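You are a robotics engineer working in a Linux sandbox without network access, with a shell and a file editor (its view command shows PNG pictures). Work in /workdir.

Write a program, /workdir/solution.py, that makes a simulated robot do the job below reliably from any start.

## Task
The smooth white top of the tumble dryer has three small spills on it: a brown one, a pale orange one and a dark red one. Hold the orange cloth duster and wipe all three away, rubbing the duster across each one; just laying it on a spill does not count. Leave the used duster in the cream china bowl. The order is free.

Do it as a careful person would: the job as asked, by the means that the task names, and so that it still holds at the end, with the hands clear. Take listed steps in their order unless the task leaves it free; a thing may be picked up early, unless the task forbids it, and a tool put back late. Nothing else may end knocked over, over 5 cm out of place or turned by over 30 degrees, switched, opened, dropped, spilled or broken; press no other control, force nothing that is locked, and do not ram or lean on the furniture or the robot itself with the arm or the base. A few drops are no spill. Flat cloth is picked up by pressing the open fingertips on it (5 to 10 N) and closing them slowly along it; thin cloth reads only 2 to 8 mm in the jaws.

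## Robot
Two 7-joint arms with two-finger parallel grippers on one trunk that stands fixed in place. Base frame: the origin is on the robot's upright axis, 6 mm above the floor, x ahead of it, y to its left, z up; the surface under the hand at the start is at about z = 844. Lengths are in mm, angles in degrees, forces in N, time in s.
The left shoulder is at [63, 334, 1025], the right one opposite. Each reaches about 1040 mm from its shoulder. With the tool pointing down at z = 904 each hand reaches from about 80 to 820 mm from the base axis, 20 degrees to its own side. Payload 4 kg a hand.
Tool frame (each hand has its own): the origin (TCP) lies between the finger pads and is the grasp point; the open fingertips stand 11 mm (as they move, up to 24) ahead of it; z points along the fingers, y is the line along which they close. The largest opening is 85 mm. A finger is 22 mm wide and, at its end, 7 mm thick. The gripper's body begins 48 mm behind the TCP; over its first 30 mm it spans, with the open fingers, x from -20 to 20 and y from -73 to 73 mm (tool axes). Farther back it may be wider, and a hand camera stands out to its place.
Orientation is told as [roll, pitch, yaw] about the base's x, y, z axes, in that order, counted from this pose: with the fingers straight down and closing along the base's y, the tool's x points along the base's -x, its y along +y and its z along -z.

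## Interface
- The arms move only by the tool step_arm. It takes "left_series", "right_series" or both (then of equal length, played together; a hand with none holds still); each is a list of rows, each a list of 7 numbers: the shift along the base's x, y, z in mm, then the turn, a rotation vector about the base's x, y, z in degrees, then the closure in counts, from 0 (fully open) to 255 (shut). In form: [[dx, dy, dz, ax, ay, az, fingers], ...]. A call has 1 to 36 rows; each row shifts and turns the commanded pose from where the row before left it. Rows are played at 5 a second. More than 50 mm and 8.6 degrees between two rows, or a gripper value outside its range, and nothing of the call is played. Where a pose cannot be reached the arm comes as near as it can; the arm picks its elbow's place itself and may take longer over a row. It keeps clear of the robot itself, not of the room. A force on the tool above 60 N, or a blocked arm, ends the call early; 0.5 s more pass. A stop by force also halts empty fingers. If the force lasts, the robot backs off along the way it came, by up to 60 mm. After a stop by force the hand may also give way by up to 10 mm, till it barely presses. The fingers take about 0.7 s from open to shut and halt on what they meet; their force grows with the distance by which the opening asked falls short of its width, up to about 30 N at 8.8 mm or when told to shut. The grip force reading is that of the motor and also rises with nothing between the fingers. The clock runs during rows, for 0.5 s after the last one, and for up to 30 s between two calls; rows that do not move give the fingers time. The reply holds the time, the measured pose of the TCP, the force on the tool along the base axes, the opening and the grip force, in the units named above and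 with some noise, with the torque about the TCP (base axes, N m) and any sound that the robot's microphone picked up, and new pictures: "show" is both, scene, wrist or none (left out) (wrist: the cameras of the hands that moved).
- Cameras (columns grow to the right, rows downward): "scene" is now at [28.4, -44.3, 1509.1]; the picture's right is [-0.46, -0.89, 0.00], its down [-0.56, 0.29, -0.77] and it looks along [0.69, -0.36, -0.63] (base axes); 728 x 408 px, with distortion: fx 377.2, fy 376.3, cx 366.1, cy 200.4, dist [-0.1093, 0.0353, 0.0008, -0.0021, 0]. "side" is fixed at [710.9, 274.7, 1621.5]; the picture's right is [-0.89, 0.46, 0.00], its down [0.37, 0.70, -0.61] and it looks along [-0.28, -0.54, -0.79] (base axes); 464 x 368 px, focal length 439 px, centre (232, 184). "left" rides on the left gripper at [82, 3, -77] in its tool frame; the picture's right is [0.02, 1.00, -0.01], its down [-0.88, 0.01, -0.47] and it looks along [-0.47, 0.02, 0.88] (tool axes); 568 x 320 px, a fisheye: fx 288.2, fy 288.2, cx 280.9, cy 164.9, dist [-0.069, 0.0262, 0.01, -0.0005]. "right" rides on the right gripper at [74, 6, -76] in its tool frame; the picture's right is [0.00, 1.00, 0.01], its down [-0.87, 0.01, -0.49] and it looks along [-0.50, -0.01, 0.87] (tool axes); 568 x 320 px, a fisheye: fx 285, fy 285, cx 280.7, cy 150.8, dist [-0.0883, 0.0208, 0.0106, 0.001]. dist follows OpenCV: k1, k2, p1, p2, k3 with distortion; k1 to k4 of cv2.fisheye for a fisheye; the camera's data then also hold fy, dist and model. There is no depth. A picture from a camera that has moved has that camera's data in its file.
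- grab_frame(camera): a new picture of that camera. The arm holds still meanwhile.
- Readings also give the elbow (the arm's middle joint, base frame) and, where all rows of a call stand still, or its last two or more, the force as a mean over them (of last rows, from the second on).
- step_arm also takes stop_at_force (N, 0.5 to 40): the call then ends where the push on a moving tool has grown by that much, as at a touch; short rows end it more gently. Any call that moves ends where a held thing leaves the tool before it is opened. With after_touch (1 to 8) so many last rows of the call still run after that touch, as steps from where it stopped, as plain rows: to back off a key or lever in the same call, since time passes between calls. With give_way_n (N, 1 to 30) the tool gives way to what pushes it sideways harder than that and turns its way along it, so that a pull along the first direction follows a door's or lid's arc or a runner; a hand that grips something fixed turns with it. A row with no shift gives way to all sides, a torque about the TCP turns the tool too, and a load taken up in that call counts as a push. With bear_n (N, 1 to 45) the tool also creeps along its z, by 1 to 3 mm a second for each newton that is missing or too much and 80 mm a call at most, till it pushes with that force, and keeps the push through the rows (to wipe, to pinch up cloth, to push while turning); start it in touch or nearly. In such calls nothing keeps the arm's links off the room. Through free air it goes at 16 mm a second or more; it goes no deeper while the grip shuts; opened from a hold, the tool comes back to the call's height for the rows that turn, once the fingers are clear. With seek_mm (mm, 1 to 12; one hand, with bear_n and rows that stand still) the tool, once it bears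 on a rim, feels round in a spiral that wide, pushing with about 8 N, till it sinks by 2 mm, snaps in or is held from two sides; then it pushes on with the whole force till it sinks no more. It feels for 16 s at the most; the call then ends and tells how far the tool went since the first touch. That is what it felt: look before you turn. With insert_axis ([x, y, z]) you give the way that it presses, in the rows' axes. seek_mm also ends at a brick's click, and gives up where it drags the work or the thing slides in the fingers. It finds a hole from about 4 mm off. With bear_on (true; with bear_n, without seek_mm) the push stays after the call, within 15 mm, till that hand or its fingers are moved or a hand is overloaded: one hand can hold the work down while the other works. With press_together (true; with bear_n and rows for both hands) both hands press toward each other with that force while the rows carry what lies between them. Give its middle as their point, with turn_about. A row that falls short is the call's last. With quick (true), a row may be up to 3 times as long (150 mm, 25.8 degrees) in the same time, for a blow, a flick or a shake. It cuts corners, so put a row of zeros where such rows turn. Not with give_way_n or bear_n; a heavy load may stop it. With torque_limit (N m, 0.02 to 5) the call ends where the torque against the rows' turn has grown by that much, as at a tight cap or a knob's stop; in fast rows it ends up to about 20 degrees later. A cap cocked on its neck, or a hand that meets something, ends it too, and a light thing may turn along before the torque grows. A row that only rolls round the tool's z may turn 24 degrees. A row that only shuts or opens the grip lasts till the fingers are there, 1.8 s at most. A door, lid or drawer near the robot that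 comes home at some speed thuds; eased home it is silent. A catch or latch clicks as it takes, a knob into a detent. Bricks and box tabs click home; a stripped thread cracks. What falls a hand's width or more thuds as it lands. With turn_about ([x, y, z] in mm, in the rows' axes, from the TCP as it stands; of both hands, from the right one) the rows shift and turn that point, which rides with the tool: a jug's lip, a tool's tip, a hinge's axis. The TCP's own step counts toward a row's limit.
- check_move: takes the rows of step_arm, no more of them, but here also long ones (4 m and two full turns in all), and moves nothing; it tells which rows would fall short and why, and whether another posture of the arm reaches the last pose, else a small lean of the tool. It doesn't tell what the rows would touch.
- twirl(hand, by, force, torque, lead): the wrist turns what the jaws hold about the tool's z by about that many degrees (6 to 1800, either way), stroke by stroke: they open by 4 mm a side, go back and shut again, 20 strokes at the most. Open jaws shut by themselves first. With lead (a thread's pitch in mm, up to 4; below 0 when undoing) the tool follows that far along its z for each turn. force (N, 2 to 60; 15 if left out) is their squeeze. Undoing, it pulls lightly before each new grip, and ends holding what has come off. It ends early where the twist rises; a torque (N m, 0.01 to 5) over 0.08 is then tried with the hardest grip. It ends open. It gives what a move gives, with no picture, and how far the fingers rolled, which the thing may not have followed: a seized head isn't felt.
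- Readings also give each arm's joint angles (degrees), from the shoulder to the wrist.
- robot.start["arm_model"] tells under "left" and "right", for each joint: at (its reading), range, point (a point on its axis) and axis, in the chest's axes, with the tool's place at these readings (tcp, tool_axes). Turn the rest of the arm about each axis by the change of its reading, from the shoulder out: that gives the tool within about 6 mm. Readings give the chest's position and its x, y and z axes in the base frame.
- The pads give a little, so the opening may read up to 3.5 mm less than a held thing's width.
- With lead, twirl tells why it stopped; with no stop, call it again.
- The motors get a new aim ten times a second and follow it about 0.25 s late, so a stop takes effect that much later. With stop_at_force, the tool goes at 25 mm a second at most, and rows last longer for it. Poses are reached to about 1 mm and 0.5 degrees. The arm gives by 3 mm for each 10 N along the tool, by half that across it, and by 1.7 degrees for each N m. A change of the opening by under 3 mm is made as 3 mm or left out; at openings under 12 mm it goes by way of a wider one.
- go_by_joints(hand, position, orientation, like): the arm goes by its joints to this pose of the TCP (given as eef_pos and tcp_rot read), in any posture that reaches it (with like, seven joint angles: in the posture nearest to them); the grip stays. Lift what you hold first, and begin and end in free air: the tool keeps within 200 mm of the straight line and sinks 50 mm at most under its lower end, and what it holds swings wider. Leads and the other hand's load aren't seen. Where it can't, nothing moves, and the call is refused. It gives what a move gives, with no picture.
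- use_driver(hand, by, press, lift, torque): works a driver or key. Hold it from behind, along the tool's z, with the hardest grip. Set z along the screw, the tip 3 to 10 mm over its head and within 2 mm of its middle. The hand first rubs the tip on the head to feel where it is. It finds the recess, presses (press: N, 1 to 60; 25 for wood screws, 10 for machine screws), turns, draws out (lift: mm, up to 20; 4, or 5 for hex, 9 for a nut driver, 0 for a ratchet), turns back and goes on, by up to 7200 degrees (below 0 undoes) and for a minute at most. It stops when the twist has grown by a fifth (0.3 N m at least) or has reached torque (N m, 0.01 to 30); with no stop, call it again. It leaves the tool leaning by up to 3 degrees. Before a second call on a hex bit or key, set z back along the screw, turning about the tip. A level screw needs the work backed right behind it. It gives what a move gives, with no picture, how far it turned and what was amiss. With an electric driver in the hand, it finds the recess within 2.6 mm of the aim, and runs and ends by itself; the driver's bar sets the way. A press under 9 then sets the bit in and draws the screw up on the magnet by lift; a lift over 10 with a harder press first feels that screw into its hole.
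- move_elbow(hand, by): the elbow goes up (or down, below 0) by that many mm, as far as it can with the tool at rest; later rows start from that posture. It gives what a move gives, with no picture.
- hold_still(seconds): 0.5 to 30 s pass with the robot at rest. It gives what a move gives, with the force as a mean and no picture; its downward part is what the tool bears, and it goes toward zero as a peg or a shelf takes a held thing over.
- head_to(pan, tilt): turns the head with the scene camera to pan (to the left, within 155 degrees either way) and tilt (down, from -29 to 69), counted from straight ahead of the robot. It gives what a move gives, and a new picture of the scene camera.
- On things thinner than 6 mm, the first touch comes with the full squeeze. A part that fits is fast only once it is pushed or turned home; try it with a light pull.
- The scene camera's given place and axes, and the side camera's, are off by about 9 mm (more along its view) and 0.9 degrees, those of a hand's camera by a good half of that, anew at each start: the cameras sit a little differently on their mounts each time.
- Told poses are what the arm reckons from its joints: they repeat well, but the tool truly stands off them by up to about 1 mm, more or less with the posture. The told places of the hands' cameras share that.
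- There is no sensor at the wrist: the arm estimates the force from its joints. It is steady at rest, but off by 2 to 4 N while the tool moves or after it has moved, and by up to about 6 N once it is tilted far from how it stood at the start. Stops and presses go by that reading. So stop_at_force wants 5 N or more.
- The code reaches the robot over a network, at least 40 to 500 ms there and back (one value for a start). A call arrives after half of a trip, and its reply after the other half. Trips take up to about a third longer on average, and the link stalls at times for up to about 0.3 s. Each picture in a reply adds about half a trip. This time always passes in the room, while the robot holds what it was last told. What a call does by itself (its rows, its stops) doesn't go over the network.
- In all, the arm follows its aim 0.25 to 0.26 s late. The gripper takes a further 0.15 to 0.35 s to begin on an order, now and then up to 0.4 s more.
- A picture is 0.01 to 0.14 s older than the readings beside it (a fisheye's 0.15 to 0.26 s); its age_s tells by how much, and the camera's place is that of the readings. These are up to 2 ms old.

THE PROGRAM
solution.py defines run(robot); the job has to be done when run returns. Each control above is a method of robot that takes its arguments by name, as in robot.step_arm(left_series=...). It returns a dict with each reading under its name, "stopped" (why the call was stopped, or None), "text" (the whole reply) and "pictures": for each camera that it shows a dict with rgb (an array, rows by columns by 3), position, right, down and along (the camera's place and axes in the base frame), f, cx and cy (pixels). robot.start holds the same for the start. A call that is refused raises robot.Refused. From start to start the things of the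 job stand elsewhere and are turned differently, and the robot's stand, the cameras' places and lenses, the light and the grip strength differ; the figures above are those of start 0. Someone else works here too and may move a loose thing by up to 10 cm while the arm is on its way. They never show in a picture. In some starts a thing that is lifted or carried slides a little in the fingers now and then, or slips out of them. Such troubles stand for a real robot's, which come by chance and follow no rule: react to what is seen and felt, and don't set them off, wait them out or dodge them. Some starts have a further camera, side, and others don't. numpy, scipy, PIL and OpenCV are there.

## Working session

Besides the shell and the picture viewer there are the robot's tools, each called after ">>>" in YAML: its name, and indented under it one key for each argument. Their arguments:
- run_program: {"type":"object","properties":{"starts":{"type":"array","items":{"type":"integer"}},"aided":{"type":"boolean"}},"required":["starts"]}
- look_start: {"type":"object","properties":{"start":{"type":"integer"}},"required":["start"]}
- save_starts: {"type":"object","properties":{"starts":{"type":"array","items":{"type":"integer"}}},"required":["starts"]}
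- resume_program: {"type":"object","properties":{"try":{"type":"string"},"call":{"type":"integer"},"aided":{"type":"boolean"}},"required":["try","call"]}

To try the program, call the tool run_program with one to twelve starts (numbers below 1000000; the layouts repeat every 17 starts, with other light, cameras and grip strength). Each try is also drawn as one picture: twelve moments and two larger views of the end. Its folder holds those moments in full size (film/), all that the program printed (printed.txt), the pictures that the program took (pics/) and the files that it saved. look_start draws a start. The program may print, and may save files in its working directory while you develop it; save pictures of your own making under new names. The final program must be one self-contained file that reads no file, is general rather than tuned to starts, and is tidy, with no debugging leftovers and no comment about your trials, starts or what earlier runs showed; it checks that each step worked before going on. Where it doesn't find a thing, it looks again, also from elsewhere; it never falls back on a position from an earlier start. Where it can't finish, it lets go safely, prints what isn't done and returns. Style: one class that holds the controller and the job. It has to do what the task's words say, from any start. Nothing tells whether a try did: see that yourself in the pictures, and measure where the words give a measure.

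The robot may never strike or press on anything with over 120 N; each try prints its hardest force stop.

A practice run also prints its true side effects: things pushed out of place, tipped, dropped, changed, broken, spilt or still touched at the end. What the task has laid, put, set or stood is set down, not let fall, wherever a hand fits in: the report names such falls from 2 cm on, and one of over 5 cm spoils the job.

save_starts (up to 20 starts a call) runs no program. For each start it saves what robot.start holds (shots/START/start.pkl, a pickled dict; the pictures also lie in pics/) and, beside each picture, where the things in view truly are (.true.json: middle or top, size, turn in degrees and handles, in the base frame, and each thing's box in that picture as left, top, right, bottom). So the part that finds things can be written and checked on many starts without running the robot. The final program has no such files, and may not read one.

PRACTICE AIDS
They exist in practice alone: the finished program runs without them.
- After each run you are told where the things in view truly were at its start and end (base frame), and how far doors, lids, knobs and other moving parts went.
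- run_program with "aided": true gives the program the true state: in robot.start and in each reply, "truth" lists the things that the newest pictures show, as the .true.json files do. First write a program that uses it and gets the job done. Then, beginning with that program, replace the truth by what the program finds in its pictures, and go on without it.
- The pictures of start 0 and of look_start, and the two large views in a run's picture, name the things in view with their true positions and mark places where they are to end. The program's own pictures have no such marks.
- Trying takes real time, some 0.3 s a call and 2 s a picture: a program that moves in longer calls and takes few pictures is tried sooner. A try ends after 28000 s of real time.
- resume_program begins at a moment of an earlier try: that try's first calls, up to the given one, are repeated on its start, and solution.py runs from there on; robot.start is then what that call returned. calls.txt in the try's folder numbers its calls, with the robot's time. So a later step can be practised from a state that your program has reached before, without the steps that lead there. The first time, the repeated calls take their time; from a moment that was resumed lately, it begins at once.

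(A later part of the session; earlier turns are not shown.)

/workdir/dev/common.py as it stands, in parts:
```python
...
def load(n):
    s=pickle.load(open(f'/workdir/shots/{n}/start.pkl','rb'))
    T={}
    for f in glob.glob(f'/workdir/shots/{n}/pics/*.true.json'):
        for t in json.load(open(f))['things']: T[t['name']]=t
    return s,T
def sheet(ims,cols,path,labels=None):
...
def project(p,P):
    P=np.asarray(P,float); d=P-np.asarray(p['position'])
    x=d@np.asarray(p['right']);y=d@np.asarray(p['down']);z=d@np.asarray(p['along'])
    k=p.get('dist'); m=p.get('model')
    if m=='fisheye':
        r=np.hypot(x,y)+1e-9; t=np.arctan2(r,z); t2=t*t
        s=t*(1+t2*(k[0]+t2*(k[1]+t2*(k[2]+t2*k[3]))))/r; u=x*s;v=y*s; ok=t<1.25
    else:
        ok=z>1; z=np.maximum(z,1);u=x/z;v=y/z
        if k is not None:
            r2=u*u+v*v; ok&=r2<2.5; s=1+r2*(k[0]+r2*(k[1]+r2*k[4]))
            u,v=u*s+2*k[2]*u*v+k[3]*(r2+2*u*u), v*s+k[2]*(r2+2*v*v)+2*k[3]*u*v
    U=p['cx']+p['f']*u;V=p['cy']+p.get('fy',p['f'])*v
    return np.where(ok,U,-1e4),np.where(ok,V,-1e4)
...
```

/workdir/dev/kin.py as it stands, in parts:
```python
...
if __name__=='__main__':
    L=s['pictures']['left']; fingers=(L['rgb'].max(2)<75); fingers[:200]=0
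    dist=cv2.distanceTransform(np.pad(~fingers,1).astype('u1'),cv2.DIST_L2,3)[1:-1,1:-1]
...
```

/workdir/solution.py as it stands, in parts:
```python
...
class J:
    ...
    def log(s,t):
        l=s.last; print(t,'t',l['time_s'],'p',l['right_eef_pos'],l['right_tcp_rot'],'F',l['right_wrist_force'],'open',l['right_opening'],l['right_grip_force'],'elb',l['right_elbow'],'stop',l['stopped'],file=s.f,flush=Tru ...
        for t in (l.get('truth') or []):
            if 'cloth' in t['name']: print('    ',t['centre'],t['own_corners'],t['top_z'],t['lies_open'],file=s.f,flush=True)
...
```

```bash
cat > /workdir/dev/main.py <<'E'
"""Wipes the three spills off the tumble dryer and leaves the duster in the china bowl.

The right hand works, the left hand holds its camera over the top. Pictures are redrawn as
maps seen from above, on one grid. Lengths are in mm, angles in degrees, forces in N.
"""
import cv2
import numpy as np
from scipy import ndimage
from scipy.spatial.transform import Rotation

# The map's grid, in the base frame.
CELL = 2.0
ORIGIN = np.array([160.0, -860.0])
GRID = ORIGIN + CELL * np.stack(np.indices((420, 520)), axis=-1)
CAMERAS = ("right", "left", "scene")

# The robot.
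SHOULDER = {"left": np.array([63.0, 334.0, 1025.0]), "right": np.array([63.0, -334.0, 1025.0])}
WRIST_BEHIND = 310.0  # from the TCP back to the wrist joint
WRIST_REACH = 695.0  # from the shoulder to the wrist joint, with the elbow still bent
WRIST_CEILING = 465.0  # over the top: the wrist has to pass under the wall cupboard
FULL_OPENING = 85.0
NARROW_OPENING = 48.0  # fits into the bowl

# The things. Colours are red, green and blue as shares of the top's white.
NOMINAL_TOP = 844.0
SPILL_COLOURS = {
    "brown": (0.48, 0.27, 0.13),
    "pale orange": (0.94, 0.73, 0.52),
    "dark red": (0.46, 0.30, 0.30),
}
DUSTER_REACH = 110.0  # how far the held duster spreads from the fingertips
BOWL_HEIGHT = 71.0
BOWL_FLOOR = 7.0
BOWL_HALF_WIDTHS = (73.0, 77.0, 81.0, 85.0)
BOWL_MATCH = 0.42  # least score of a rim that counts as the bowl

# The job.
PRESS = 8.0
TRAVEL_HEIGHT = 120.0  # of the empty fingertips over the top
CARRY_HEIGHT = 175.0  # of the fingertips with the duster hanging from them
MAX_ROWS = 36
MAX_GRASPS = 8
MAX_RUBS = 4


class SpillWiper:
    """The controller and the job."""

    def __init__(self, robot):
        self.robot = robot
        self.state = dict(robot.start)
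        self.opening = {"left": FULL_OPENING, "right": FULL_OPENING}
        self.top = NOMINAL_TOP
        self.top_felt = False
        self.middle = GRID.mean(axis=(0, 1))
        self.camera_shift = {name: np.zeros(3) for name in CAMERAS}
        self.views = []
        self.spills = {}
        self.bowl = None
        self.duster = None
        self.clutter = np.zeros(GRID.shape[:2], bool)
        self.on_top = []

    # ------------------------------------------------------------------ geometry

    @staticmethod
    def heading(angle):
        return np.stack([np.cos(np.radians(angle)), np.sin(np.radians(angle))], axis=-1)

    @staticmethod
    def natural_yaw(place):
        """The yaw that keeps the right wrist off its limit and the elbow up."""
        x, y = place[:2] - SHOULDER["right"][:2]
        return np.degrees(np.arctan2(y, x)) + 15.0

    @staticmethod
    def tips_ahead(opening):
        """How far the fingertips stand ahead of the TCP."""
        return 24.0 - 13.0 * (opening / FULL_OPENING) ** 2

    @staticmethod
    def sample(field, places):
        cells = np.moveaxis((np.asarray(places) - ORIGIN) / CELL, -1, 0)
        return ndimage.map_coordinates(field, cells, order=1, mode="nearest")

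    @staticmethod
    def distance_to(mask):
        cells = cv2.distanceTransform((~mask).astype(np.uint8), cv2.DIST_L2, 5)
        return CELL * np.minimum(cells, 1000.0)

    @staticmethod
    def disc(centre, radius):
        return np.linalg.norm(GRID - centre, axis=-1) < radius

    @staticmethod
    def hull(places):
        """The map's cells within the convex hull of these places."""
        cells = np.round((np.asarray(places) - ORIGIN) / CELL)[:, ::-1].astype(np.int32)
        mask = np.zeros(GRID.shape[:2], np.uint8)
        cv2.fillConvexPoly(mask, cv2.convexHull(cells), 1)
        return mask > 0

    @staticmethod
    def blobs(mask, least_area):
        """The connected parts of a mask, the largest first."""
        labels, _ = ndimage.label(mask)
        areas = np.bincount(labels.ravel())[1:] * CELL ** 2
        return [labels == i + 1 for i in np.argsort(-areas) if areas[i] >= least_area]

    @staticmethod
    def bowl_radius(offsets, yaw):
        """The half width of the rounded square that passes through each offset."""
        along = np.abs(offsets @ SpillWiper.heading(yaw))
        across = np.abs(offsets @ SpillWiper.heading(yaw + 90.0))
        return (along ** 3.2 + across ** 3.2) ** (1 / 3.2)

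    def bowl_outline(self, margin=0.0):
        rays = self.heading(np.arange(0.0, 360.0, 7.5))
        lengths = (self.bowl["half"] + margin) / self.bowl_radius(rays, self.bowl["yaw"])
        return self.bowl["centre"] + rays * lengths[:, None]

    def cast(self, view, places, height):
        """Where places at a height over the top appear on a view's map of the top."""
        eye = view["position"]
        above = eye[2] - self.top
        return eye[:2] + (places - eye[:2]) * above / max(above - height, 10.0)

    # ------------------------------------------------------------------ pictures

    @staticmethod
    def project(view, points):
        """Pixel columns and rows of points; far outside for those that the lens can't see."""
        rays = points - view["position"]
        x, y, z = (rays @ np.asarray(view[axis]) for axis in ("right", "down", "along"))
        k = view.get("dist", np.zeros(5))
        angle = np.arctan2(np.hypot(x, y), z)
        if view.get("model") == "fisheye":
            a2 = angle ** 2
            bent = angle * (1 + a2 * (k[0] + a2 * (k[1] + a2 * (k[2] + a2 * k[3]))))
            scale = bent / np.maximum(np.hypot(x, y), 1e-6)
            u, v = x * scale, y * scale
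        else:
            x, y = x / np.maximum(z, 1.0), y / np.maximum(z, 1.0)
            r2 = x * x + y * y
            scale = 1 + r2 * (k[0] + r2 * (k[1] + r2 * k[4]))
            u = x * scale + 2 * k[2] * x * y + k[3] * (r2 + 2 * x * x)
            v = y * scale + 2 * k[3] * x * y + k[2] * (r2 + 2 * y * y)
        u, v = view["cx"] + view["f"] * u, view["cy"] + view.get("fy", view["f"]) * v
        return [np.where(angle < 1.0, w, -1e4).astype(np.float32) for w in (u, v)]

    def behind_arms(self, view):
        """The map's cells that an arm hides from a camera which doesn't ride on it."""
        coarse = GRID[2::4, 2::4]
        rays = np.dstack([coarse, np.full(coarse.shape[:2], self.top)]) - view["position"]
        rays /= np.linalg.norm(rays, axis=-1, keepdims=True)
        hidden = np.zeros(coarse.shape[:2], bool)
        for hand in set(SHOULDER) - {view["name"]}:
            tcp, turn = self.pose(hand)
            back = turn.apply([0, 0, 1])
            joints = [tcp, tcp + 70 * back, tcp + WRIST_BEHIND * back,
                      np.array(self.state[f"{hand}_elbow"]), SHOULDER[hand]]
            for start, end, radius in zip(joints, joints[1:], (30, 60, 55, 55)):
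                for ball in np.linspace(start, end, 9) - view["position"]:
                    ahead = np.maximum(rays @ ball, 0.0)
                    hidden |= ball @ ball - ahead ** 2 < radius ** 2
        return hidden.repeat(4, axis=0).repeat(4, axis=1)

    def from_above(self, view, height=0.0):
        """A picture redrawn on the level at a height over the top; black where it shows none."""
        points = np.dstack([GRID, np.full(GRID.shape[:2], self.top + height)])
        flat = cv2.remap(view["rgb"].astype(np.float32), *self.project(view, points),
                         cv2.INTER_LINEAR)
        return cv2.GaussianBlur(flat, (0, 0), 0.9) + 3.0

    def make_view(self, name, picture):
        """A picture with its map, the cells sorted by colour against the top's white."""
        view = dict(picture, name=name, position=picture["position"] + self.camera_shift[name])
        flat = self.from_above(view)
        hidden = self.behind_arms(view)
        near = flat[self.disc(self.middle, 230.0) & ~hidden]
        near = near[(near.min(axis=1) > 60) & (near.min(axis=1) > 0.65 * near.max(axis=1))]
        white = np.median(near, axis=0) if len(near) > 200 else np.full(3, 190.0, np.float32)
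        tint = np.log(flat / white)
        red, green, blue = np.moveaxis(tint, -1, 0)
        coloured = (red > -1.4) & (red - green > 0.13) & (red - blue > 0.15)
        view.update(
            white=white, tint=tint, hidden=hidden, coloured=coloured,
            orange=coloured & (red - green > 0.42) & (green - blue > 0.2),
            bare=ndimage.binary_erosion(~coloured & ~hidden & (green > -0.55), iterations=2))
        return view

    def look(self):
        self.views = [self.make_view(name, self.robot.grab_frame(camera=name)["pictures"][name])
                      for name in CAMERAS]

    def redraw(self):
        """Makes the maps anew after the top's height or a camera's shift has changed."""
        self.views = [self.make_view(view["name"], view) for view in self.views]

    # ------------------------------------------------------------------ finding things

    def spill_sightings(self, view):
        """The small roundish stains in a view, each named after the nearest spill colour."""
        sightings = []
        for blob in self.blobs(ndimage.binary_opening(view["coloured"], iterations=2), 600.0):
            places = GRID[blob].astype(np.float32)
            radius = cv2.minEnclosingCircle(places)[1]
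            gap = self.distance_to(blob)
            if radius > 44.0 or view["bare"][(gap > 8) & (gap < 14)].mean() < 0.8:
                continue
            tint = np.median(view["tint"][blob], axis=0)
            misfit = {name: np.linalg.norm((tint - np.log(colour)) * [1.0, 1.0, 0.7])
                      + np.linalg.norm(np.diff(tint - np.log(colour)))
                      for name, colour in SPILL_COLOURS.items()}
            name = min(misfit, key=misfit.get)
            sightings.append({"name": name, "misfit": misfit[name], "view": view,
                              "centre": places.mean(axis=0), "radius": radius})
        return sightings

    def match_spills(self):
        """For each spill, the sightings at the place on which most cameras agree."""
        sightings = [one for view in self.views for one in self.spill_sightings(view)]
        matches = {}
        for name in SPILL_COLOURS:
            groups = [[other for other in sightings
                       if np.linalg.norm(other["centre"] - one["centre"]) < 55.0]
                      for one in sightings if one["name"] == name]
            if groups:
                matches[name] = max(groups, key=lambda group: sum(
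                    1.0 / (1.0 + one["misfit"]) for one in group if one["name"] == name))
                sightings = [one for one in sightings
                             if not any(one is taken for taken in matches[name])]
        return matches

    def find_spills(self):
        """Finds the spills, and by them the top's height and the fixed cameras' errors."""
        matches = self.match_spills()
        groups = [group for group in matches.values() if len(group) > 1]
        if len(groups) < len(SPILL_COLOURS):
            return False
        gaps = {name: [] for name in CAMERAS}
        slopes = {name: [] for name in CAMERAS}
        for group in groups:
            for one in group:
                eye = one["view"]["position"]
                one["slope"] = (eye[:2] - one["centre"]) / (eye[2] - self.top)
                gaps[one["view"]["name"]].append(group[0]["centre"] - one["centre"])
                slopes[one["view"]["name"]].append(one["slope"] - group[0]["slope"])
        rise = 0.0
        if not self.top_felt:
            gap, slope = np.ravel(gaps["left"]), np.ravel(slopes["left"])
            rise = gap @ slope / (slope @ slope + 0.3)
        self.top += rise
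        for view in self.views:
            name = view["name"]
            if gaps[name]:
                view["position"] = view["position"] - self.camera_shift[name]
                self.camera_shift[name][:2] += np.mean(
                    np.array(gaps[name]) - rise * np.array(slopes[name]), axis=0)
        for name, (best, *_) in matches.items():
            self.spills[name] = {"centre": best["centre"] + rise * best["slope"],
                                 "radius": best["radius"], "rubs": 0, "gone": False}
        self.redraw()
        return True

    def rim_scores(self, view):
        """How well the bowl's rim fits at each cell, and its best half width and yaw there."""
        flat = self.from_above(view, BOWL_HEIGHT) / view["white"]
        red, green, blue = np.moveaxis(np.log(flat), -1, 0)
        usable = ndimage.binary_erosion((green > -0.95) & (red - green < 0.2), iterations=3)
        cream = cv2.GaussianBlur(np.clip(red - blue, -0.1, 0.25), (0, 0), 1.5)
        edges = 0.0
        for layer, faint in ((green, 0.012), (cream, 0.008)):
            slope = np.gradient(layer, axis=0) + 1j * np.gradient(layer, axis=1)
            edges = edges + 0.5 * usable * slope ** 2 / (np.abs(slope) ** 2 + faint ** 2)
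        offsets = CELL * (np.stack(np.indices((121, 121)), axis=-1) - 60)
        span = np.linalg.norm(offsets, axis=-1)
        inner, outer = (cv2.filter2D(cream * usable, -1, ring / ring.sum())
                        / (cv2.filter2D(usable.astype(np.float32), -1, ring / ring.sum()) + 0.05)
                        for ring in (span < 70, (span > 100) & (span < 120)))
        creaminess = 2.0 * np.clip(np.minimum(inner, inner - outer), -0.1, 0.08)
        shapes = [(half, yaw) for half in BOWL_HALF_WIDTHS for yaw in np.arange(0.0, 90.0, 10.0)]
        scores = []
        for half, yaw in shapes:
            radius = self.bowl_radius(offsets, yaw)
            normal = np.angle(np.gradient(radius, axis=0) + 1j * np.gradient(radius, axis=1))
            lips = (np.exp(-((radius - half) / 3.0) ** 2)
                    + 0.5 * np.exp(-((radius - half + 9.0) / 3.0) ** 2))
            kernel = lips / lips.sum() * np.exp(2j * normal)
            scores.append(sum(cv2.filter2D(part(edges).astype(np.float32), -1, part(kernel).copy())
                              for part in (np.real, np.imag)))
        return np.max(scores, axis=0) + creaminess, np.array(shapes)[np.argmax(scores, axis=0)]

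    def find_bowl(self):
        """Fits the rim in every view and takes the place on which they agree best."""
        fits = [self.rim_scores(view) for view in self.views]
        votes = sum(ndimage.maximum_filter(np.maximum(score - 0.25, 0.0), 13) ** 2
                    for score, _ in fits)
        around = self.disc(GRID[np.unravel_index(votes.argmax(), votes.shape)], 32.0)
        found = []
        for view, (score, shapes) in zip(self.views, fits):
            cell = np.unravel_index(np.where(around, score, 0.0).argmax(), score.shape)
            if score[cell] > BOWL_MATCH:
                weight = (score[cell] - 0.3) * (0.5 if view["name"] == "scene" else 1.0)
                found.append((weight, GRID[cell], shapes[cell]))
        if not found:
            return False
        weights, centres, shapes = zip(*found)
        half, yaw = shapes[int(np.argmax(weights))]
        self.bowl = {"centre": np.average(centres, axis=0, weights=weights),
                     "half": half, "yaw": yaw}
        return True

    def seen(self, kind):
        """The cells of the top and the bowl's floor that some view shows as this kind."""
        cells = np.zeros(GRID.shape[:2], bool)
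        floor = self.bowl_outline(-25.0)
        for view in self.views:
            rim, mouth = (self.cast(view, self.bowl_outline(m), BOWL_HEIGHT) for m in (10, -18))
            wall = self.hull(np.vstack([rim, self.bowl_outline(-10.0)]))
            cells |= view[kind] & (~wall | (self.hull(mouth) & self.hull(floor)))
        return cells

    def find_duster(self):
        """Finds the duster, and notes what else stands on the top."""
        bare = self.seen("bare")
        stains = np.any([self.disc(spill["centre"], spill["radius"] + 12.0)
                         for spill in self.spills.values()], axis=0)
        orange = self.seen("orange")
        other = ndimage.binary_opening(self.seen("coloured") & ~orange & ~stains, iterations=4)
        self.clutter = (self.clutter | other) & ~bare & ~self.hull(self.bowl_outline())
        self.clutter = ndimage.binary_opening(self.clutter, iterations=4)
        parts = self.blobs(ndimage.binary_opening(orange & ~bare, iterations=3), 1500.0)
        parts = [part for part in parts if (part & ~stains).sum() * CELL ** 2 > 1500.0]
        self.duster = parts[0] if parts else None
        return bool(parts)

    def clearance(self):
        """Each cell's distance from the bowl's rim and from the other things on the top."""
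        rim = self.hull(self.bowl_outline()) & ~self.hull(self.bowl_outline(-5.0))
        return self.distance_to(rim | self.clutter)

    def stain_left(self, spill):
        """The stained area at a spill's place in square mm, or None where no view shows it."""
        spot = self.disc(spill["centre"], spill["radius"] + 10.0)
        around = self.disc(spill["centre"], spill["radius"] + 45.0) & ~spot
        areas = []
        for view in self.views:
            shown = ~view["hidden"] & (view["coloured"] | (view["tint"][..., 1] > -0.55))
            for duster in self.blobs(view["orange"], 4500.0):
                shown &= self.distance_to(duster) > 10.0
            if shown[spot].mean() > 0.9 and (view["bare"] & around).sum() > 100:
                warmth = view["tint"][..., 0] - view["tint"][..., 2]
                warmth = warmth - np.median(warmth[view["bare"] & around])
                stained = ndimage.binary_opening(spot & shown & (warmth > 0.17))
                areas.append(stained.sum() * CELL ** 2)
        return max(areas, default=None)

    def duster_in_bowl(self):
        """Whether every view that shows the duster shows it within the bowl's mouth."""
        shares = []
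        for view in self.views:
            mouth = self.hull(np.vstack([self.cast(view, self.bowl_outline(8.0), height)
                                         for height in (BOWL_HEIGHT, BOWL_HEIGHT + 25.0)]))
            parts = [part for part in self.blobs(view["orange"], 1500.0) if (part & mouth).any()]
            if parts:
                shares.append(mouth[np.any(parts, axis=0)].mean())
        return len(shares) > 1 and min(shares) > 0.85

    def search(self, find, what):
        """Looks for a thing from where the hand is, then from other places."""
        self.look()
        if find():
            return
        for offset in ((-10, -50), (40, 40), (30, -120), (-30, 60)):
            self.overlook(offset)
            self.look()
            if find():
                return
        raise RuntimeError(f"could not find {what}")

    # ------------------------------------------------------------------ moving

    def pose(self, hand="right"):
        turn = Rotation.from_euler("xyz", self.state[f"{hand}_tcp_rot"], degrees=True)
        return np.array(self.state[f"{hand}_eef_pos"]), turn

    def tips(self):
        """The place of the right fingertips and their height over the top."""
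        tcp, turn = self.pose()
        point = tcp + turn.apply([0, 0, -self.tips_ahead(self.state["right_opening"])])
        return point[:2], point[2] - self.top

    def counts(self, opening):
        return 255.0 * (1.0 - opening / FULL_OPENING)

    def play(self, rows, hand="right", **options):
        """Plays rows; tells whether they ran to their end."""
        for first in range(0, len(rows), MAX_ROWS):
            series = {f"{hand}_series": np.array(rows[first:first + MAX_ROWS], float).tolist()}
            self.state.update(self.robot.step_arm(**series, **options))
            if self.state["stopped"]:
                return False
        return True

    def move(self, tcp, turn, hand="right", pace=25.0, **options):
        """Takes the TCP along a straight line, at a pace in mm a row."""
        now, now_turn = self.pose(hand)
        shift, swing = tcp - now, (turn * now_turn.inv()).as_rotvec(degrees=True)
        count = int(max(np.linalg.norm(shift) / pace, np.linalg.norm(swing) / 5.0)) + 1
        row = [*shift / count, *swing / count, self.counts(self.opening[hand])]
        return self.play([row] * count, hand, **options)

    def reach(self, place, height, yaw=None, **options):
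        """Takes the right fingertips over a place, leaning the hand no more than it must."""
        yaw = self.natural_yaw(place) if yaw is None else yaw
        point = np.array([*place, self.top + height])
        for lean in range(46):
            turn = Rotation.from_euler("xyz", [0, -lean, yaw], degrees=True)
            back = turn.apply([0, 0, 1])
            tcp = point + self.tips_ahead(self.opening["right"]) * back
            wrist = tcp + WRIST_BEHIND * back
            if (np.linalg.norm(wrist - SHOULDER["right"]) <= WRIST_REACH
                    and wrist[2] <= self.top + WRIST_CEILING):
                break
        return self.move(tcp, turn, **options)

    def rise_to(self, height, pace=15.0):
        tcp, turn = self.pose()
        lift = height - self.tips()[1]
        return lift < 2.0 or self.move(tcp + [0, 0, lift], turn, pace=pace)

    def set_fingers(self, opening, rows=1):
        openings = np.linspace(self.opening["right"], opening, rows + 1)[1:]
        self.opening["right"] = opening
        self.play([[0] * 6 + [self.counts(width)] for width in openings])

    def overlook(self, offset=(-10, -50)):
        """Takes the empty right hand high over the spills, where its camera sees the top."""
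        self.rise_to(TRAVEL_HEIGHT)
        place = self.middle + offset
        if self.tips()[1] < CARRY_HEIGHT + 15.0:
            self.reach(place, TRAVEL_HEIGHT + 20.0)
        turn = Rotation.from_euler("z", self.natural_yaw(place), degrees=True)
        self.move(np.array([*place, self.top + 280.0]), turn)

    def touch_down(self):
        """Lowers the fingertips till they bear on what is under them."""
        tcp, turn = self.pose()
        self.move(tcp - [0, 0, self.tips()[1] + 20.0], turn, pace=3.0, stop_at_force=6.0)
        for _ in range(3):
            self.play([[0] * 6 + [self.counts(self.opening["right"])]] * 5, bear_n=PRESS)
            if self.state["right_wrist_force"][2] > 0.6 * PRESS:
                return True
        return False

    def holding(self):
        return self.opening["right"] == 0.0 and 0.9 < self.state["right_opening"] < 20.0

    # ------------------------------------------------------------------ planning

    def plan_pinch(self):
        """The place, yaw and opening that put both fingertips on the duster, clear of the rest."""
        cloth = GRID[self.duster]
        places = GRID[::2, ::2][self.duster[::2, ::2]]
        off_middle = np.linalg.norm(places - cloth.mean(axis=0), axis=1)
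        depth, clearance = self.distance_to(~self.duster), self.clearance()
        options = []
        for turn in range(-10, 100, 5):
            yaw = self.natural_yaw(cloth.mean(axis=0)) + turn
            across = self.heading(yaw + 90.0)
            fold = np.ptp(cloth @ self.heading(yaw))
            for opening in (FULL_OPENING, NARROW_OPENING):
                half = opening / 2 + 3.0
                inside = np.min([self.sample(depth, places + s * across)
                                 for s in (-half, 0.0, half)], axis=0)
                room = np.min([self.sample(clearance, places + s * across)
                               for s in np.linspace(-half - 22.0, half + 22.0, 9)], axis=0)
                score = (3.0 * np.minimum(inside, 14.0) + 8.0 * np.minimum(room, 20.0)
                         - 0.4 * off_middle + 0.3 * opening - 0.1 * fold - 0.15 * abs(turn))
                best = score.argmax()
                if room[best] > 10.0:
                    options.append((score[best], places[best], yaw, opening))
        if not options:
            raise RuntimeError("there is no room to take hold of the duster")
        return max(options, key=lambda option: option[0])[1:]

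    def crowding(self, spills):
        """How deep the held duster would reach into things, or into these spills, at each cell."""
        room = self.clearance()
        cost = np.maximum(DUSTER_REACH - room, 0.0) + 4.0 * np.maximum(65.0 - room, 0.0)
        cost[self.hull(self.bowl_outline())] = cost.max()
        for spill in spills:
            gap = np.linalg.norm(GRID - spill["centre"], axis=-1) - spill["radius"]
            cost = cost + np.maximum(DUSTER_REACH + 10.0 - gap, 0.0)
        return cost

    def plan_rub(self, spill):
        """A path that crosses a spill four times and ends with the duster clear of all spills.

        The duster soaks up what it rests on, so it is on a spill only while it moves.
        """
        wet = [other for other in self.spills.values() if not other["gone"]]
        crowding = self.crowding([other for other in wet if other is not spill])
        known = [other["centre"] for other in self.spills.values()] + self.on_top
        spots = GRID[::5, ::5][self.hull(known + [self.bowl["centre"]])[::5, ::5]]
        here, centre, radius = self.tips()[0], spill["centre"], spill["radius"]

        def cost(start, end):
            start, end = np.broadcast_arrays(start, end)
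            squeeze = self.sample(crowding, np.linspace(start, end, 15)).mean(axis=0)
            return np.linalg.norm(end - start, axis=-1) * (1.0 + 0.15 * squeeze)

        options = []
        for angle in range(0, 360, 15):
            along = (radius + 20.0) * self.heading(angle)
            across = 0.5 * radius * self.heading(angle + 90.0)
            strokes = centre + np.array([-along, along, along + across, -along + across,
                                         -along - across, along - across, -along])
            leads = cost(here, spots) + cost(spots, strokes[0])
            total = leads.min() + cost(strokes[:-1], strokes[1:]).sum()
            options.append((total, [spots[leads.argmin()], *strokes]))
        path = min(options, key=lambda option: option[0])[1]
        rests = cost(path[-1], spots) + 20.0 * self.sample(self.crowding(wet), spots)
        return np.array([here, *path, spots[rests.argmin()]])

    # ------------------------------------------------------------------ the job

    def survey(self):
        """Points all cameras at the top and finds the spills and the bowl."""
        self.views = [self.make_view(name, self.state["pictures"][name]) for name in CAMERAS]
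        places = [group[0]["centre"] for group in self.match_spills().values()]
        hands = [self.pose(hand)[0][:2] for hand in SHOULDER]
        self.middle = np.mean(places if len(places) == len(SPILL_COLOURS) else hands, axis=0)
        watch = np.array([*self.middle + [-10.0, 350.0], self.top + 350.0])
        self.move(watch, Rotation.from_euler("xyz", [-5, -18, -45], degrees=True), "left")
        x, y, z = [*self.middle + [80.0, -30.0], self.top] - self.views[-1]["position"]
        self.state.update(self.robot.head_to(
            pan=float(np.degrees(np.arctan2(y, x))),
            tilt=float(np.degrees(np.arctan2(-z, np.hypot(x, y))))))
        self.overlook()
        self.search(self.find_spills, "the three spills")
        self.search(self.find_bowl, "the bowl")

    def aim_at_duster(self):
        """Brings the open fingers just over the duster, following it if it is moved meanwhile."""
        aim = None
        for _ in range(8):
            self.search(lambda: self.find_bowl() and self.find_duster(), "the duster")
            place, yaw, opening = self.plan_pinch()
            middle = GRID[self.duster].mean(axis=0)
            steady = aim is not None and np.linalg.norm(middle - aim) < 20.0
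            if steady and self.tips()[1] < TRAVEL_HEIGHT - 30.0:
                return True
            aim = middle
            if opening != self.opening["right"]:
                self.rise_to(TRAVEL_HEIGHT)
                self.set_fingers(opening)
            self.rise_to(TRAVEL_HEIGHT)
            self.reach(place, TRAVEL_HEIGHT, yaw)
            if steady:
                self.reach(place, 40.0, yaw, pace=5.0, stop_at_force=10.0)
        return False

    def pick_up(self):
        """Pinches a fold of the duster and tries the hold with a small lift."""
        if self.aim_at_duster() and self.touch_down():
            place, height = self.tips()
            if not self.top_felt and abs(height) < 25.0:
                self.top, self.top_felt, height = self.top + height - 1.0, True, 1.0
                self.on_top.append(place)
            if height < 25.0:
                openings = [*np.arange(self.opening["right"] - 3.4, 13.0, -3.4), 0.0, 0.0, 0.0]
                self.opening["right"] = 0.0
                self.play([[0] * 6 + [self.counts(width)] for width in openings], bear_n=PRESS - 1)
                if self.holding():
                    self.rise_to(25.0, pace=6.0)
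        if not self.holding():
            self.let_go()
        return self.holding()

    def let_go(self):
        """Opens the fingers and draws them up and out."""
        if self.opening["right"] < NARROW_OPENING:
            self.set_fingers(NARROW_OPENING, rows=4)
        self.rise_to(55.0, pace=6.0)
        self.set_fingers(FULL_OPENING)
        self.rise_to(TRAVEL_HEIGHT, pace=10.0)

    def rub(self, spill):
        """Rubs the duster across a spill in one unbroken move."""
        path = self.plan_rub(spill)
        lengths = np.linalg.norm(np.diff(path, axis=0), axis=1)
        pace = 18.0
        while np.ceil(lengths / pace).sum() > MAX_ROWS:
            pace += 1.0
        yaw, rows = self.state["right_tcp_rot"][2], []
        for start, end, count in zip(path, path[1:], np.ceil(lengths / pace).astype(int)):
            for place in np.linspace(start, end, count + 1)[1:]:
                lag = self.natural_yaw(place) - yaw
                turn = np.clip(lag - np.clip(lag, -12.0, 5.0), -5.0, 5.0)
                yaw += turn
                rows.append([*(end - start) / count, 0, 0, 0, turn, 255])
        finished = self.play(rows, bear_n=PRESS)
        spill["rubs"] += 1
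        return finished

    def wipe(self):
        """Rubs each spill till the pictures show it gone; False if the duster is lost."""
        while True:
            wet = [spill for spill in self.spills.values()
                   if not spill["gone"] and spill["rubs"] < MAX_RUBS]
            if not wet or not self.holding():
                return self.holding()
            if self.tips()[1] > 10.0 and not self.touch_down():
                raise RuntimeError("could not feel the top under the duster")
            if not self.holding():
                return False
            here = self.tips()[0]
            spill = min(wet, key=lambda one: np.linalg.norm(one["centre"] - here))
            if self.rub(spill):
                self.look()
                self.find_bowl()
                self.find_duster()
                left = self.stain_left(spill)
                spill["gone"] = left is not None and left < 30.0

    def put_in_bowl(self):
        """Sets the duster down on the bowl's floor; tells whether it lies in the bowl."""
        self.reach(self.tips()[0], CARRY_HEIGHT, pace=15.0)
        for height in (CARRY_HEIGHT, BOWL_HEIGHT + 35.0):
            for _ in range(4):
                aim = self.bowl["centre"]
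                if not self.holding():
                    return False
                self.reach(aim, height, pace=15.0)
                self.look()
                self.find_bowl()
                if np.linalg.norm(self.bowl["centre"] - self.tips()[0]) < 20.0:
                    break
                self.reach(self.tips()[0], CARRY_HEIGHT, pace=15.0)
                self.reach(self.bowl["centre"], CARRY_HEIGHT, pace=15.0)
        if not self.holding():
            return False
        self.reach(aim, BOWL_FLOOR + 5.0, pace=5.0, stop_at_force=8.0)
        self.let_go()
        self.overlook()
        self.search(self.find_bowl, "the bowl")
        return self.duster_in_bowl()

    def work(self):
        self.survey()
        for _ in range(MAX_GRASPS):
            if self.pick_up() and self.wipe() and self.put_in_bowl():
                return
            self.let_go()
            self.overlook()
        raise RuntimeError("could not keep hold of the duster")

    def run(self):
        try:
            self.work()
        except (RuntimeError, self.robot.Refused) as error:
            print(f"Not done: the duster is not in the bowl ({error}).")
            if self.holding():
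                self.touch_down()
            self.let_go()
        for name in SPILL_COLOURS:
            if not self.spills.get(name, {}).get("gone"):
                print(f"Not done: the {name} spill is not wiped away.")


def run(robot):
    SpillWiper(robot).run()
E
cd /workdir/dev; cat > t_start.py <<'E'
from common import *
import main, time, sys
class R: pass
for n in map(int,sys.argv[1:]) if len(sys.argv)>1 else range(34):
    s,T=load(n); r=R(); r.start=s; w=main.SpillWiper(r); w.camera_shift['side']=np.zeros(3)
    w.views=[w.make_view(c,s['pictures'][c]) for c in main.CAMERAS]
    m=w.match_spills(); c=np.array(T['dusting cloth']['centre'])
    out=f'{n} '+' '.join(f"{k[0]}{len(g)}{(g[0]['centre']-c[:2]).round().astype(int)}" for k,g in m.items())
    w.middle=np.mean([g[0]['centre'] for g in m.values()],0); w.top=c[2]-1
    b=np.array(T['china bowl']['centre'][:2])
    for cam in ('left','scene','side'):
        if cam not in s['pictures']: continue
        v=w.make_view(cam,s['pictures'][cam]); t=time.time(); sc,sh=w.rim_scores(v); t=time.time()-t
        near=w.disc(b,45); i=np.unravel_index(np.where(near,sc,0).argmax(),sc.shape)
        out+=f' | {sc[i]:.2f}/{sc[~near].max():.2f} {(main.GRID[i]-b).round().astype(int)}'
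    print(out)
print(t)
E
python3 t_start.py
```

```text
0 b2[-138  367] p3[-171  200] d3[-15 201] | 0.68/0.35 [0 0] | 0.64/0.44 [ 0 22] | 0.71/0.34 [-6  8]
1 b2[-161  361] p2[-179  192] d2[-27 201] | 0.72/0.35 [-10   6] | 0.67/0.38 [-6 -6] | 0.64/0.30 [ 8 -2]
2 b3[-118  372] p3[-158  209] d3[ -2 198] | 0.24/0.25 [-44   1] | 0.28/0.24 [10 -3] | 0.69/0.46 [-8 13]
3 b3[-121  370] p3[-156  206] d3[  2 199] | 0.52/0.33 [0 2] | 0.64/0.46 [-18   4] | 0.78/0.32 [-4  2]
4 b3[-140  385] p2[-163  197] d3[-11 210] | 0.62/0.38 [-5 -1] | 0.65/0.44 [ 25 -11] | 0.71/0.26 [ 5 -5]
5 b3[-106  382] p3[-147  216] d3[ 13 203] | 0.45/0.36 [-18   8] | 0.68/0.52 [-18  -6] | 0.74/0.34 [ 2 -4]
6 b2[-95 367] p2[-145  211] d3[  8 189] | 0.43/0.33 [ 3 -4] | 0.66/0.44 [25 -8] | 0.76/0.31 [-9 -2]
7 b3[-146  380] p3[-171  206] d3[ -7 209] | 0.54/0.38 [-2  6] | 0.54/0.40 [-28   2] | 0.66/0.27 [-6 -2]
8 b3[-87 389] p3[-137  228] d3[ 20 207] | 0.44/0.42 [-3 -2] | 0.70/0.54 [-29 -12] | 0.78/0.33 [-7 -6]
9 b3[-145  366] p3[-167  195] d3[ -6 202] | 0.78/0.43 [10 -2] | 0.64/0.51 [-16 -16] | 0.82/0.31 [ -4 -10]
10 b3[-138  364] p3[-165  202] d3[-13 201] | 0.67/0.31 [-1  7] | 0.71/0.44 [-7 -5] | 0.74/0.30 [3 9]
11 b2[-163  360] p2[-181  192] d3[-23 202] | 0.52/0.33 [0 3] | 0.58/0.37 [22 -5] | 0.65/0.37 [-2 -9]
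12 b3[-125  368] p3[-160  204] d3[ -3 197] | 0.66/0.34 [-4 -5] | 0.60/0.54 [-34  17] | 0.69/0.30 [8 1]
13 b3[-123  393] p3[-159  224] d3[  1 216] | 0.05/0.30 [-43  13] | 0.17/0.31 [-31 -11] | 0.81/0.33 [-7  3]
14 b2[-123  374] p2[-158  209] d3[  0 201] | 0.58/0.33 [-1 -1] | 0.73/0.42 [ 9 13] | 0.73/0.32 [5 5]
15 b2[-94 390] p2[-143  224] d3[ 17 204] | 0.59/0.36 [12 -5] | 0.66/0.50 [-16  -9] | 0.62/0.42 [ 2 -1]
16 b3[-144  387] p3[-171  214] d2[ -9 189] | 0.59/0.30 [-3 -6] | 0.59/0.40 [-1 12] | 0.76/0.30 [ 3 -4]
17 b3[-141  360] p3[-167  196] d3[-12 197] | 0.73/0.45 [-8  2] | 0.65/0.40 [ 6 -4] | 0.70/0.40 [2 0]
18 b3[-154  366] p3[-172  194] d3[-10 203] | 0.76/0.36 [-4 -1] | 0.67/0.43 [-8 -7] | 0.58/0.31 [0 3]
19 b3[-114  370] p3[-154  211] d3[ -1 197] | 0.54/0.33 [0 7] | 0.72/0.51 [-16  -3] | 0.82/0.43 [-6  7]
20 b2[-121  378] p2[-155  214] d3[ -3 207] | 0.51/0.37 [-12   6] | 0.76/0.69 [-40  14] | 0.78/0.32 [ 0 -4]
21 b2[-121  364] p3[-167  220] d3[ -5 214] | 0.67/0.38 [ 5 -1] | 0.71/0.40 [ 7 15] | 0.75/0.40 [3 3]
22 b3[-109  368] p3[-149  208] d2[ 17 187] | 0.45/0.44 [0 0] | 0.52/0.41 [-12  -2] | 0.73/0.41 [2 4]
23 b3[-94 388] p3[-145  224] d3[ 14 202] | 0.44/0.37 [1 4] | 0.69/0.44 [25 -4] | 0.75/0.24 [-3 -2]
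24 b3[-139  372] p3[-165  205] d3[ -8 207] | 0.51/0.36 [-18   8] | 0.57/0.38 [-10  -2] | 0.71/0.34 [-4  4]
25 b2[-89 409] p2[-142  237] d3[ 22 215] | 0.46/0.38 [  1 -10] | 0.69/0.38 [ 11 -20] | 0.73/0.38 [-1 -4]
26 b3[-150  370] p3[-173  195] d2[  2 174] | 0.73/0.38 [ 16 -10] | 0.66/0.51 [-18 -10] | 0.66/0.30 [6 0]
27 b3[-138  371] p3[-164  202] d3[ -5 204] | 0.77/0.34 [-9  1] | 0.70/0.33 [ 7 -5] | 0.79/0.31 [ 5 -1]
28 b2[-179  348] p3[-193  184] d3[-39 195] | 0.66/0.38 [18 -9] | 0.45/0.39 [  8 -19] | 0.67/0.40 [8 1]
29 b2[-122  374] p2[-155  210] d3[  1 204] | 0.71/0.40 [-8 -1] | 0.44/0.43 [-26 -13] | 0.69/0.31 [-2 -1]
30 p2[-154  231] d3[ 17 222] | 0.33/0.32 [-25   3] | 0.60/0.33 [9 3] | 0.68/0.39 [17 11]
31 b2[-110  375] p2[-149  205] d2[ 13 196] | 0.55/0.40 [ 5 -1] | 0.76/0.45 [-3  5] | 0.80/0.33 [-5 -1]
32 b3[-91 384] p3[-139  220] d3[ 20 200] | 0.70/0.43 [-4 -9] | 0.65/0.46 [ 6 -3] | 0.65/0.42 [ 2 -1]
33 b3[-128  367] p3[-157  197] d3[  7 198] | 0.35/0.35 [-43   8] | 0.20/0.22 [-27  -2] | 0.73/0.47 [  3 -30]
0.46538782119750977
```

```bash
cd /workdir/dev; python3 -c "
from common import *
import main
class R: pass
s,T=load(30); r=R(); r.start=s; w=main.SpillWiper(r); ims=[]
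for c in main.CAMERAS:
    v=w.make_view(c,s['pictures'][c]); print(c,v['white'],[(o['name'],round(o['misfit'],2),o['centre'].round(),round(o['radius'])) for o in w.spill_sightings(v)])
    a=w.from_above(v).clip(0,255).astype('u1'); a[v['bare']&(np.indices(a.shape[:2]).sum(0)%8==0)]=(0,0,255); ims.append(a[::-1,::-1][::2,::2])
sheet(ims,3,'../view/a.png')
"
cat > wrap.py <<'E'


class Logged(SpillWiper):
    def __init__(self, robot):
        super().__init__(robot)
        self.f = open("log.txt", "w")
    def say(self, *a):
        print(f"{self.state['time_s']:.0f}", *a, file=self.f, flush=True)
    def play(self, rows, hand="right", **o):
        import inspect
        ok = super().play(rows, hand, **o)
        s = self.state
        I = lambda v: np.round(v).astype(int).tolist()
        who = [f.function for f in inspect.stack()[1:5] if f.function not in ("move", "work", "run", "g")][:2]
        self.say("/".join(who), "tips", I([*self.tips()[0], self.tips()[1]]), I(s[hand + "_tcp_rot"]), "F", I(s["right_wrist_force"]), "op", s["right_opening"], "el", I(s[hand + "_elbow"]), (s["stopped"] or "")[:130].replace("the force on the tool changed by as much as was asked; the commanded pose now lies on the row's", "touch"))
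        return ok
    def look(self):
        pics = {}
        self.truth = {}
        for name in CAMERAS:
            r = self.robot.grab_frame(camera=name)
            pics[name] = r["pictures"][name]
            self.truth.update({t["name"]: t for t in r.get("truth") or []})
        self.views = [self.make_view(n, p) for n, p in pics.items()]
        import pickle, zlib
        self.n = getattr(self, "n", 0) + 1
        keep = {k: v for k, v in self.__dict__.items() if k not in ("robot", "f", "views")}
        keep["state"] = {k: v for k, v in self.state.items() if k != "pictures"}
        pickle.dump((keep, pics), open(f"look{self.n:02d}.pkl", "wb"))
        c = self.truth.get("dusting cloth")
        self.say("look", self.n, *([c["centre"], c["own_corners"], c["top_z"], c["lies_open"]] if c else []), *[self.truth[k]["centre"] for k in ("china bowl",) if k in self.truth])

def _log(name, show):
    f = getattr(SpillWiper, name)
    def g(self, *a, **k):
        r = f(self, *a, **k)
        with np.printoptions(precision=0, suppress=True):
            self.say("  =", name, show(self, r))
        return r
    setattr(Logged, name, g)
_log("find_spills", lambda s, r: f"{r} top {s.top:.0f} " + " ".join(f"{k} {v['centre']} r{v['radius']:.0f}" for k, v in s.spills.items()) + f" shifts {s.camera_shift['left']} {s.camera_shift['scene']}")
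_log("find_bowl", lambda s, r: f"{r} " + (f"{s.bowl['centre']} {s.bowl['half']} {s.bowl['yaw']}" if s.bowl else ""))
_log("find_duster", lambda s, r: f"{r} " + (f"{GRID[s.duster].mean(0)} area {s.duster.sum()*4}" if r else "") + f" clutter {[(GRID[b].mean(0).round().tolist(), int(b.sum()*4)) for b in s.blobs(s.clutter, 1)]}")
_log("plan_pinch", lambda s, r: f"{r[0]} {r[1]:.0f} {r[2]}" if r else r)
for _n in ("stain_left", "duster_in_bowl", "pick_up", "wipe", "put_in_bowl"):
    _log(_n, lambda s, r: r)


def run(robot):
    Logged(robot).run()
E
cat main.py wrap.py > ../solution.py
```

```text
right [163.02275 162.35608 148.95044] [('pale orange', np.float64(0.34), array([ 401., -310.], dtype=float32), 33), ('dark red', np.float64(0.32), array([ 572., -319.], dtype=float32), 31)]
left [138.16348 144.37106 140.56026] [('dark red', np.float64(0.38), array([ 553., -350.], dtype=float32), 28)]
scene [153.56868 159.16237 135.9615 ] [('dark red', np.float64(0.58), array([ 460., -166.], dtype=float32), 29), ('pale orange', np.float64(0.33), array([ 422., -338.], dtype=float32), 31), ('dark red', np.float64(0.34), array([ 586., -347.], dtype=float32), 28)]
```

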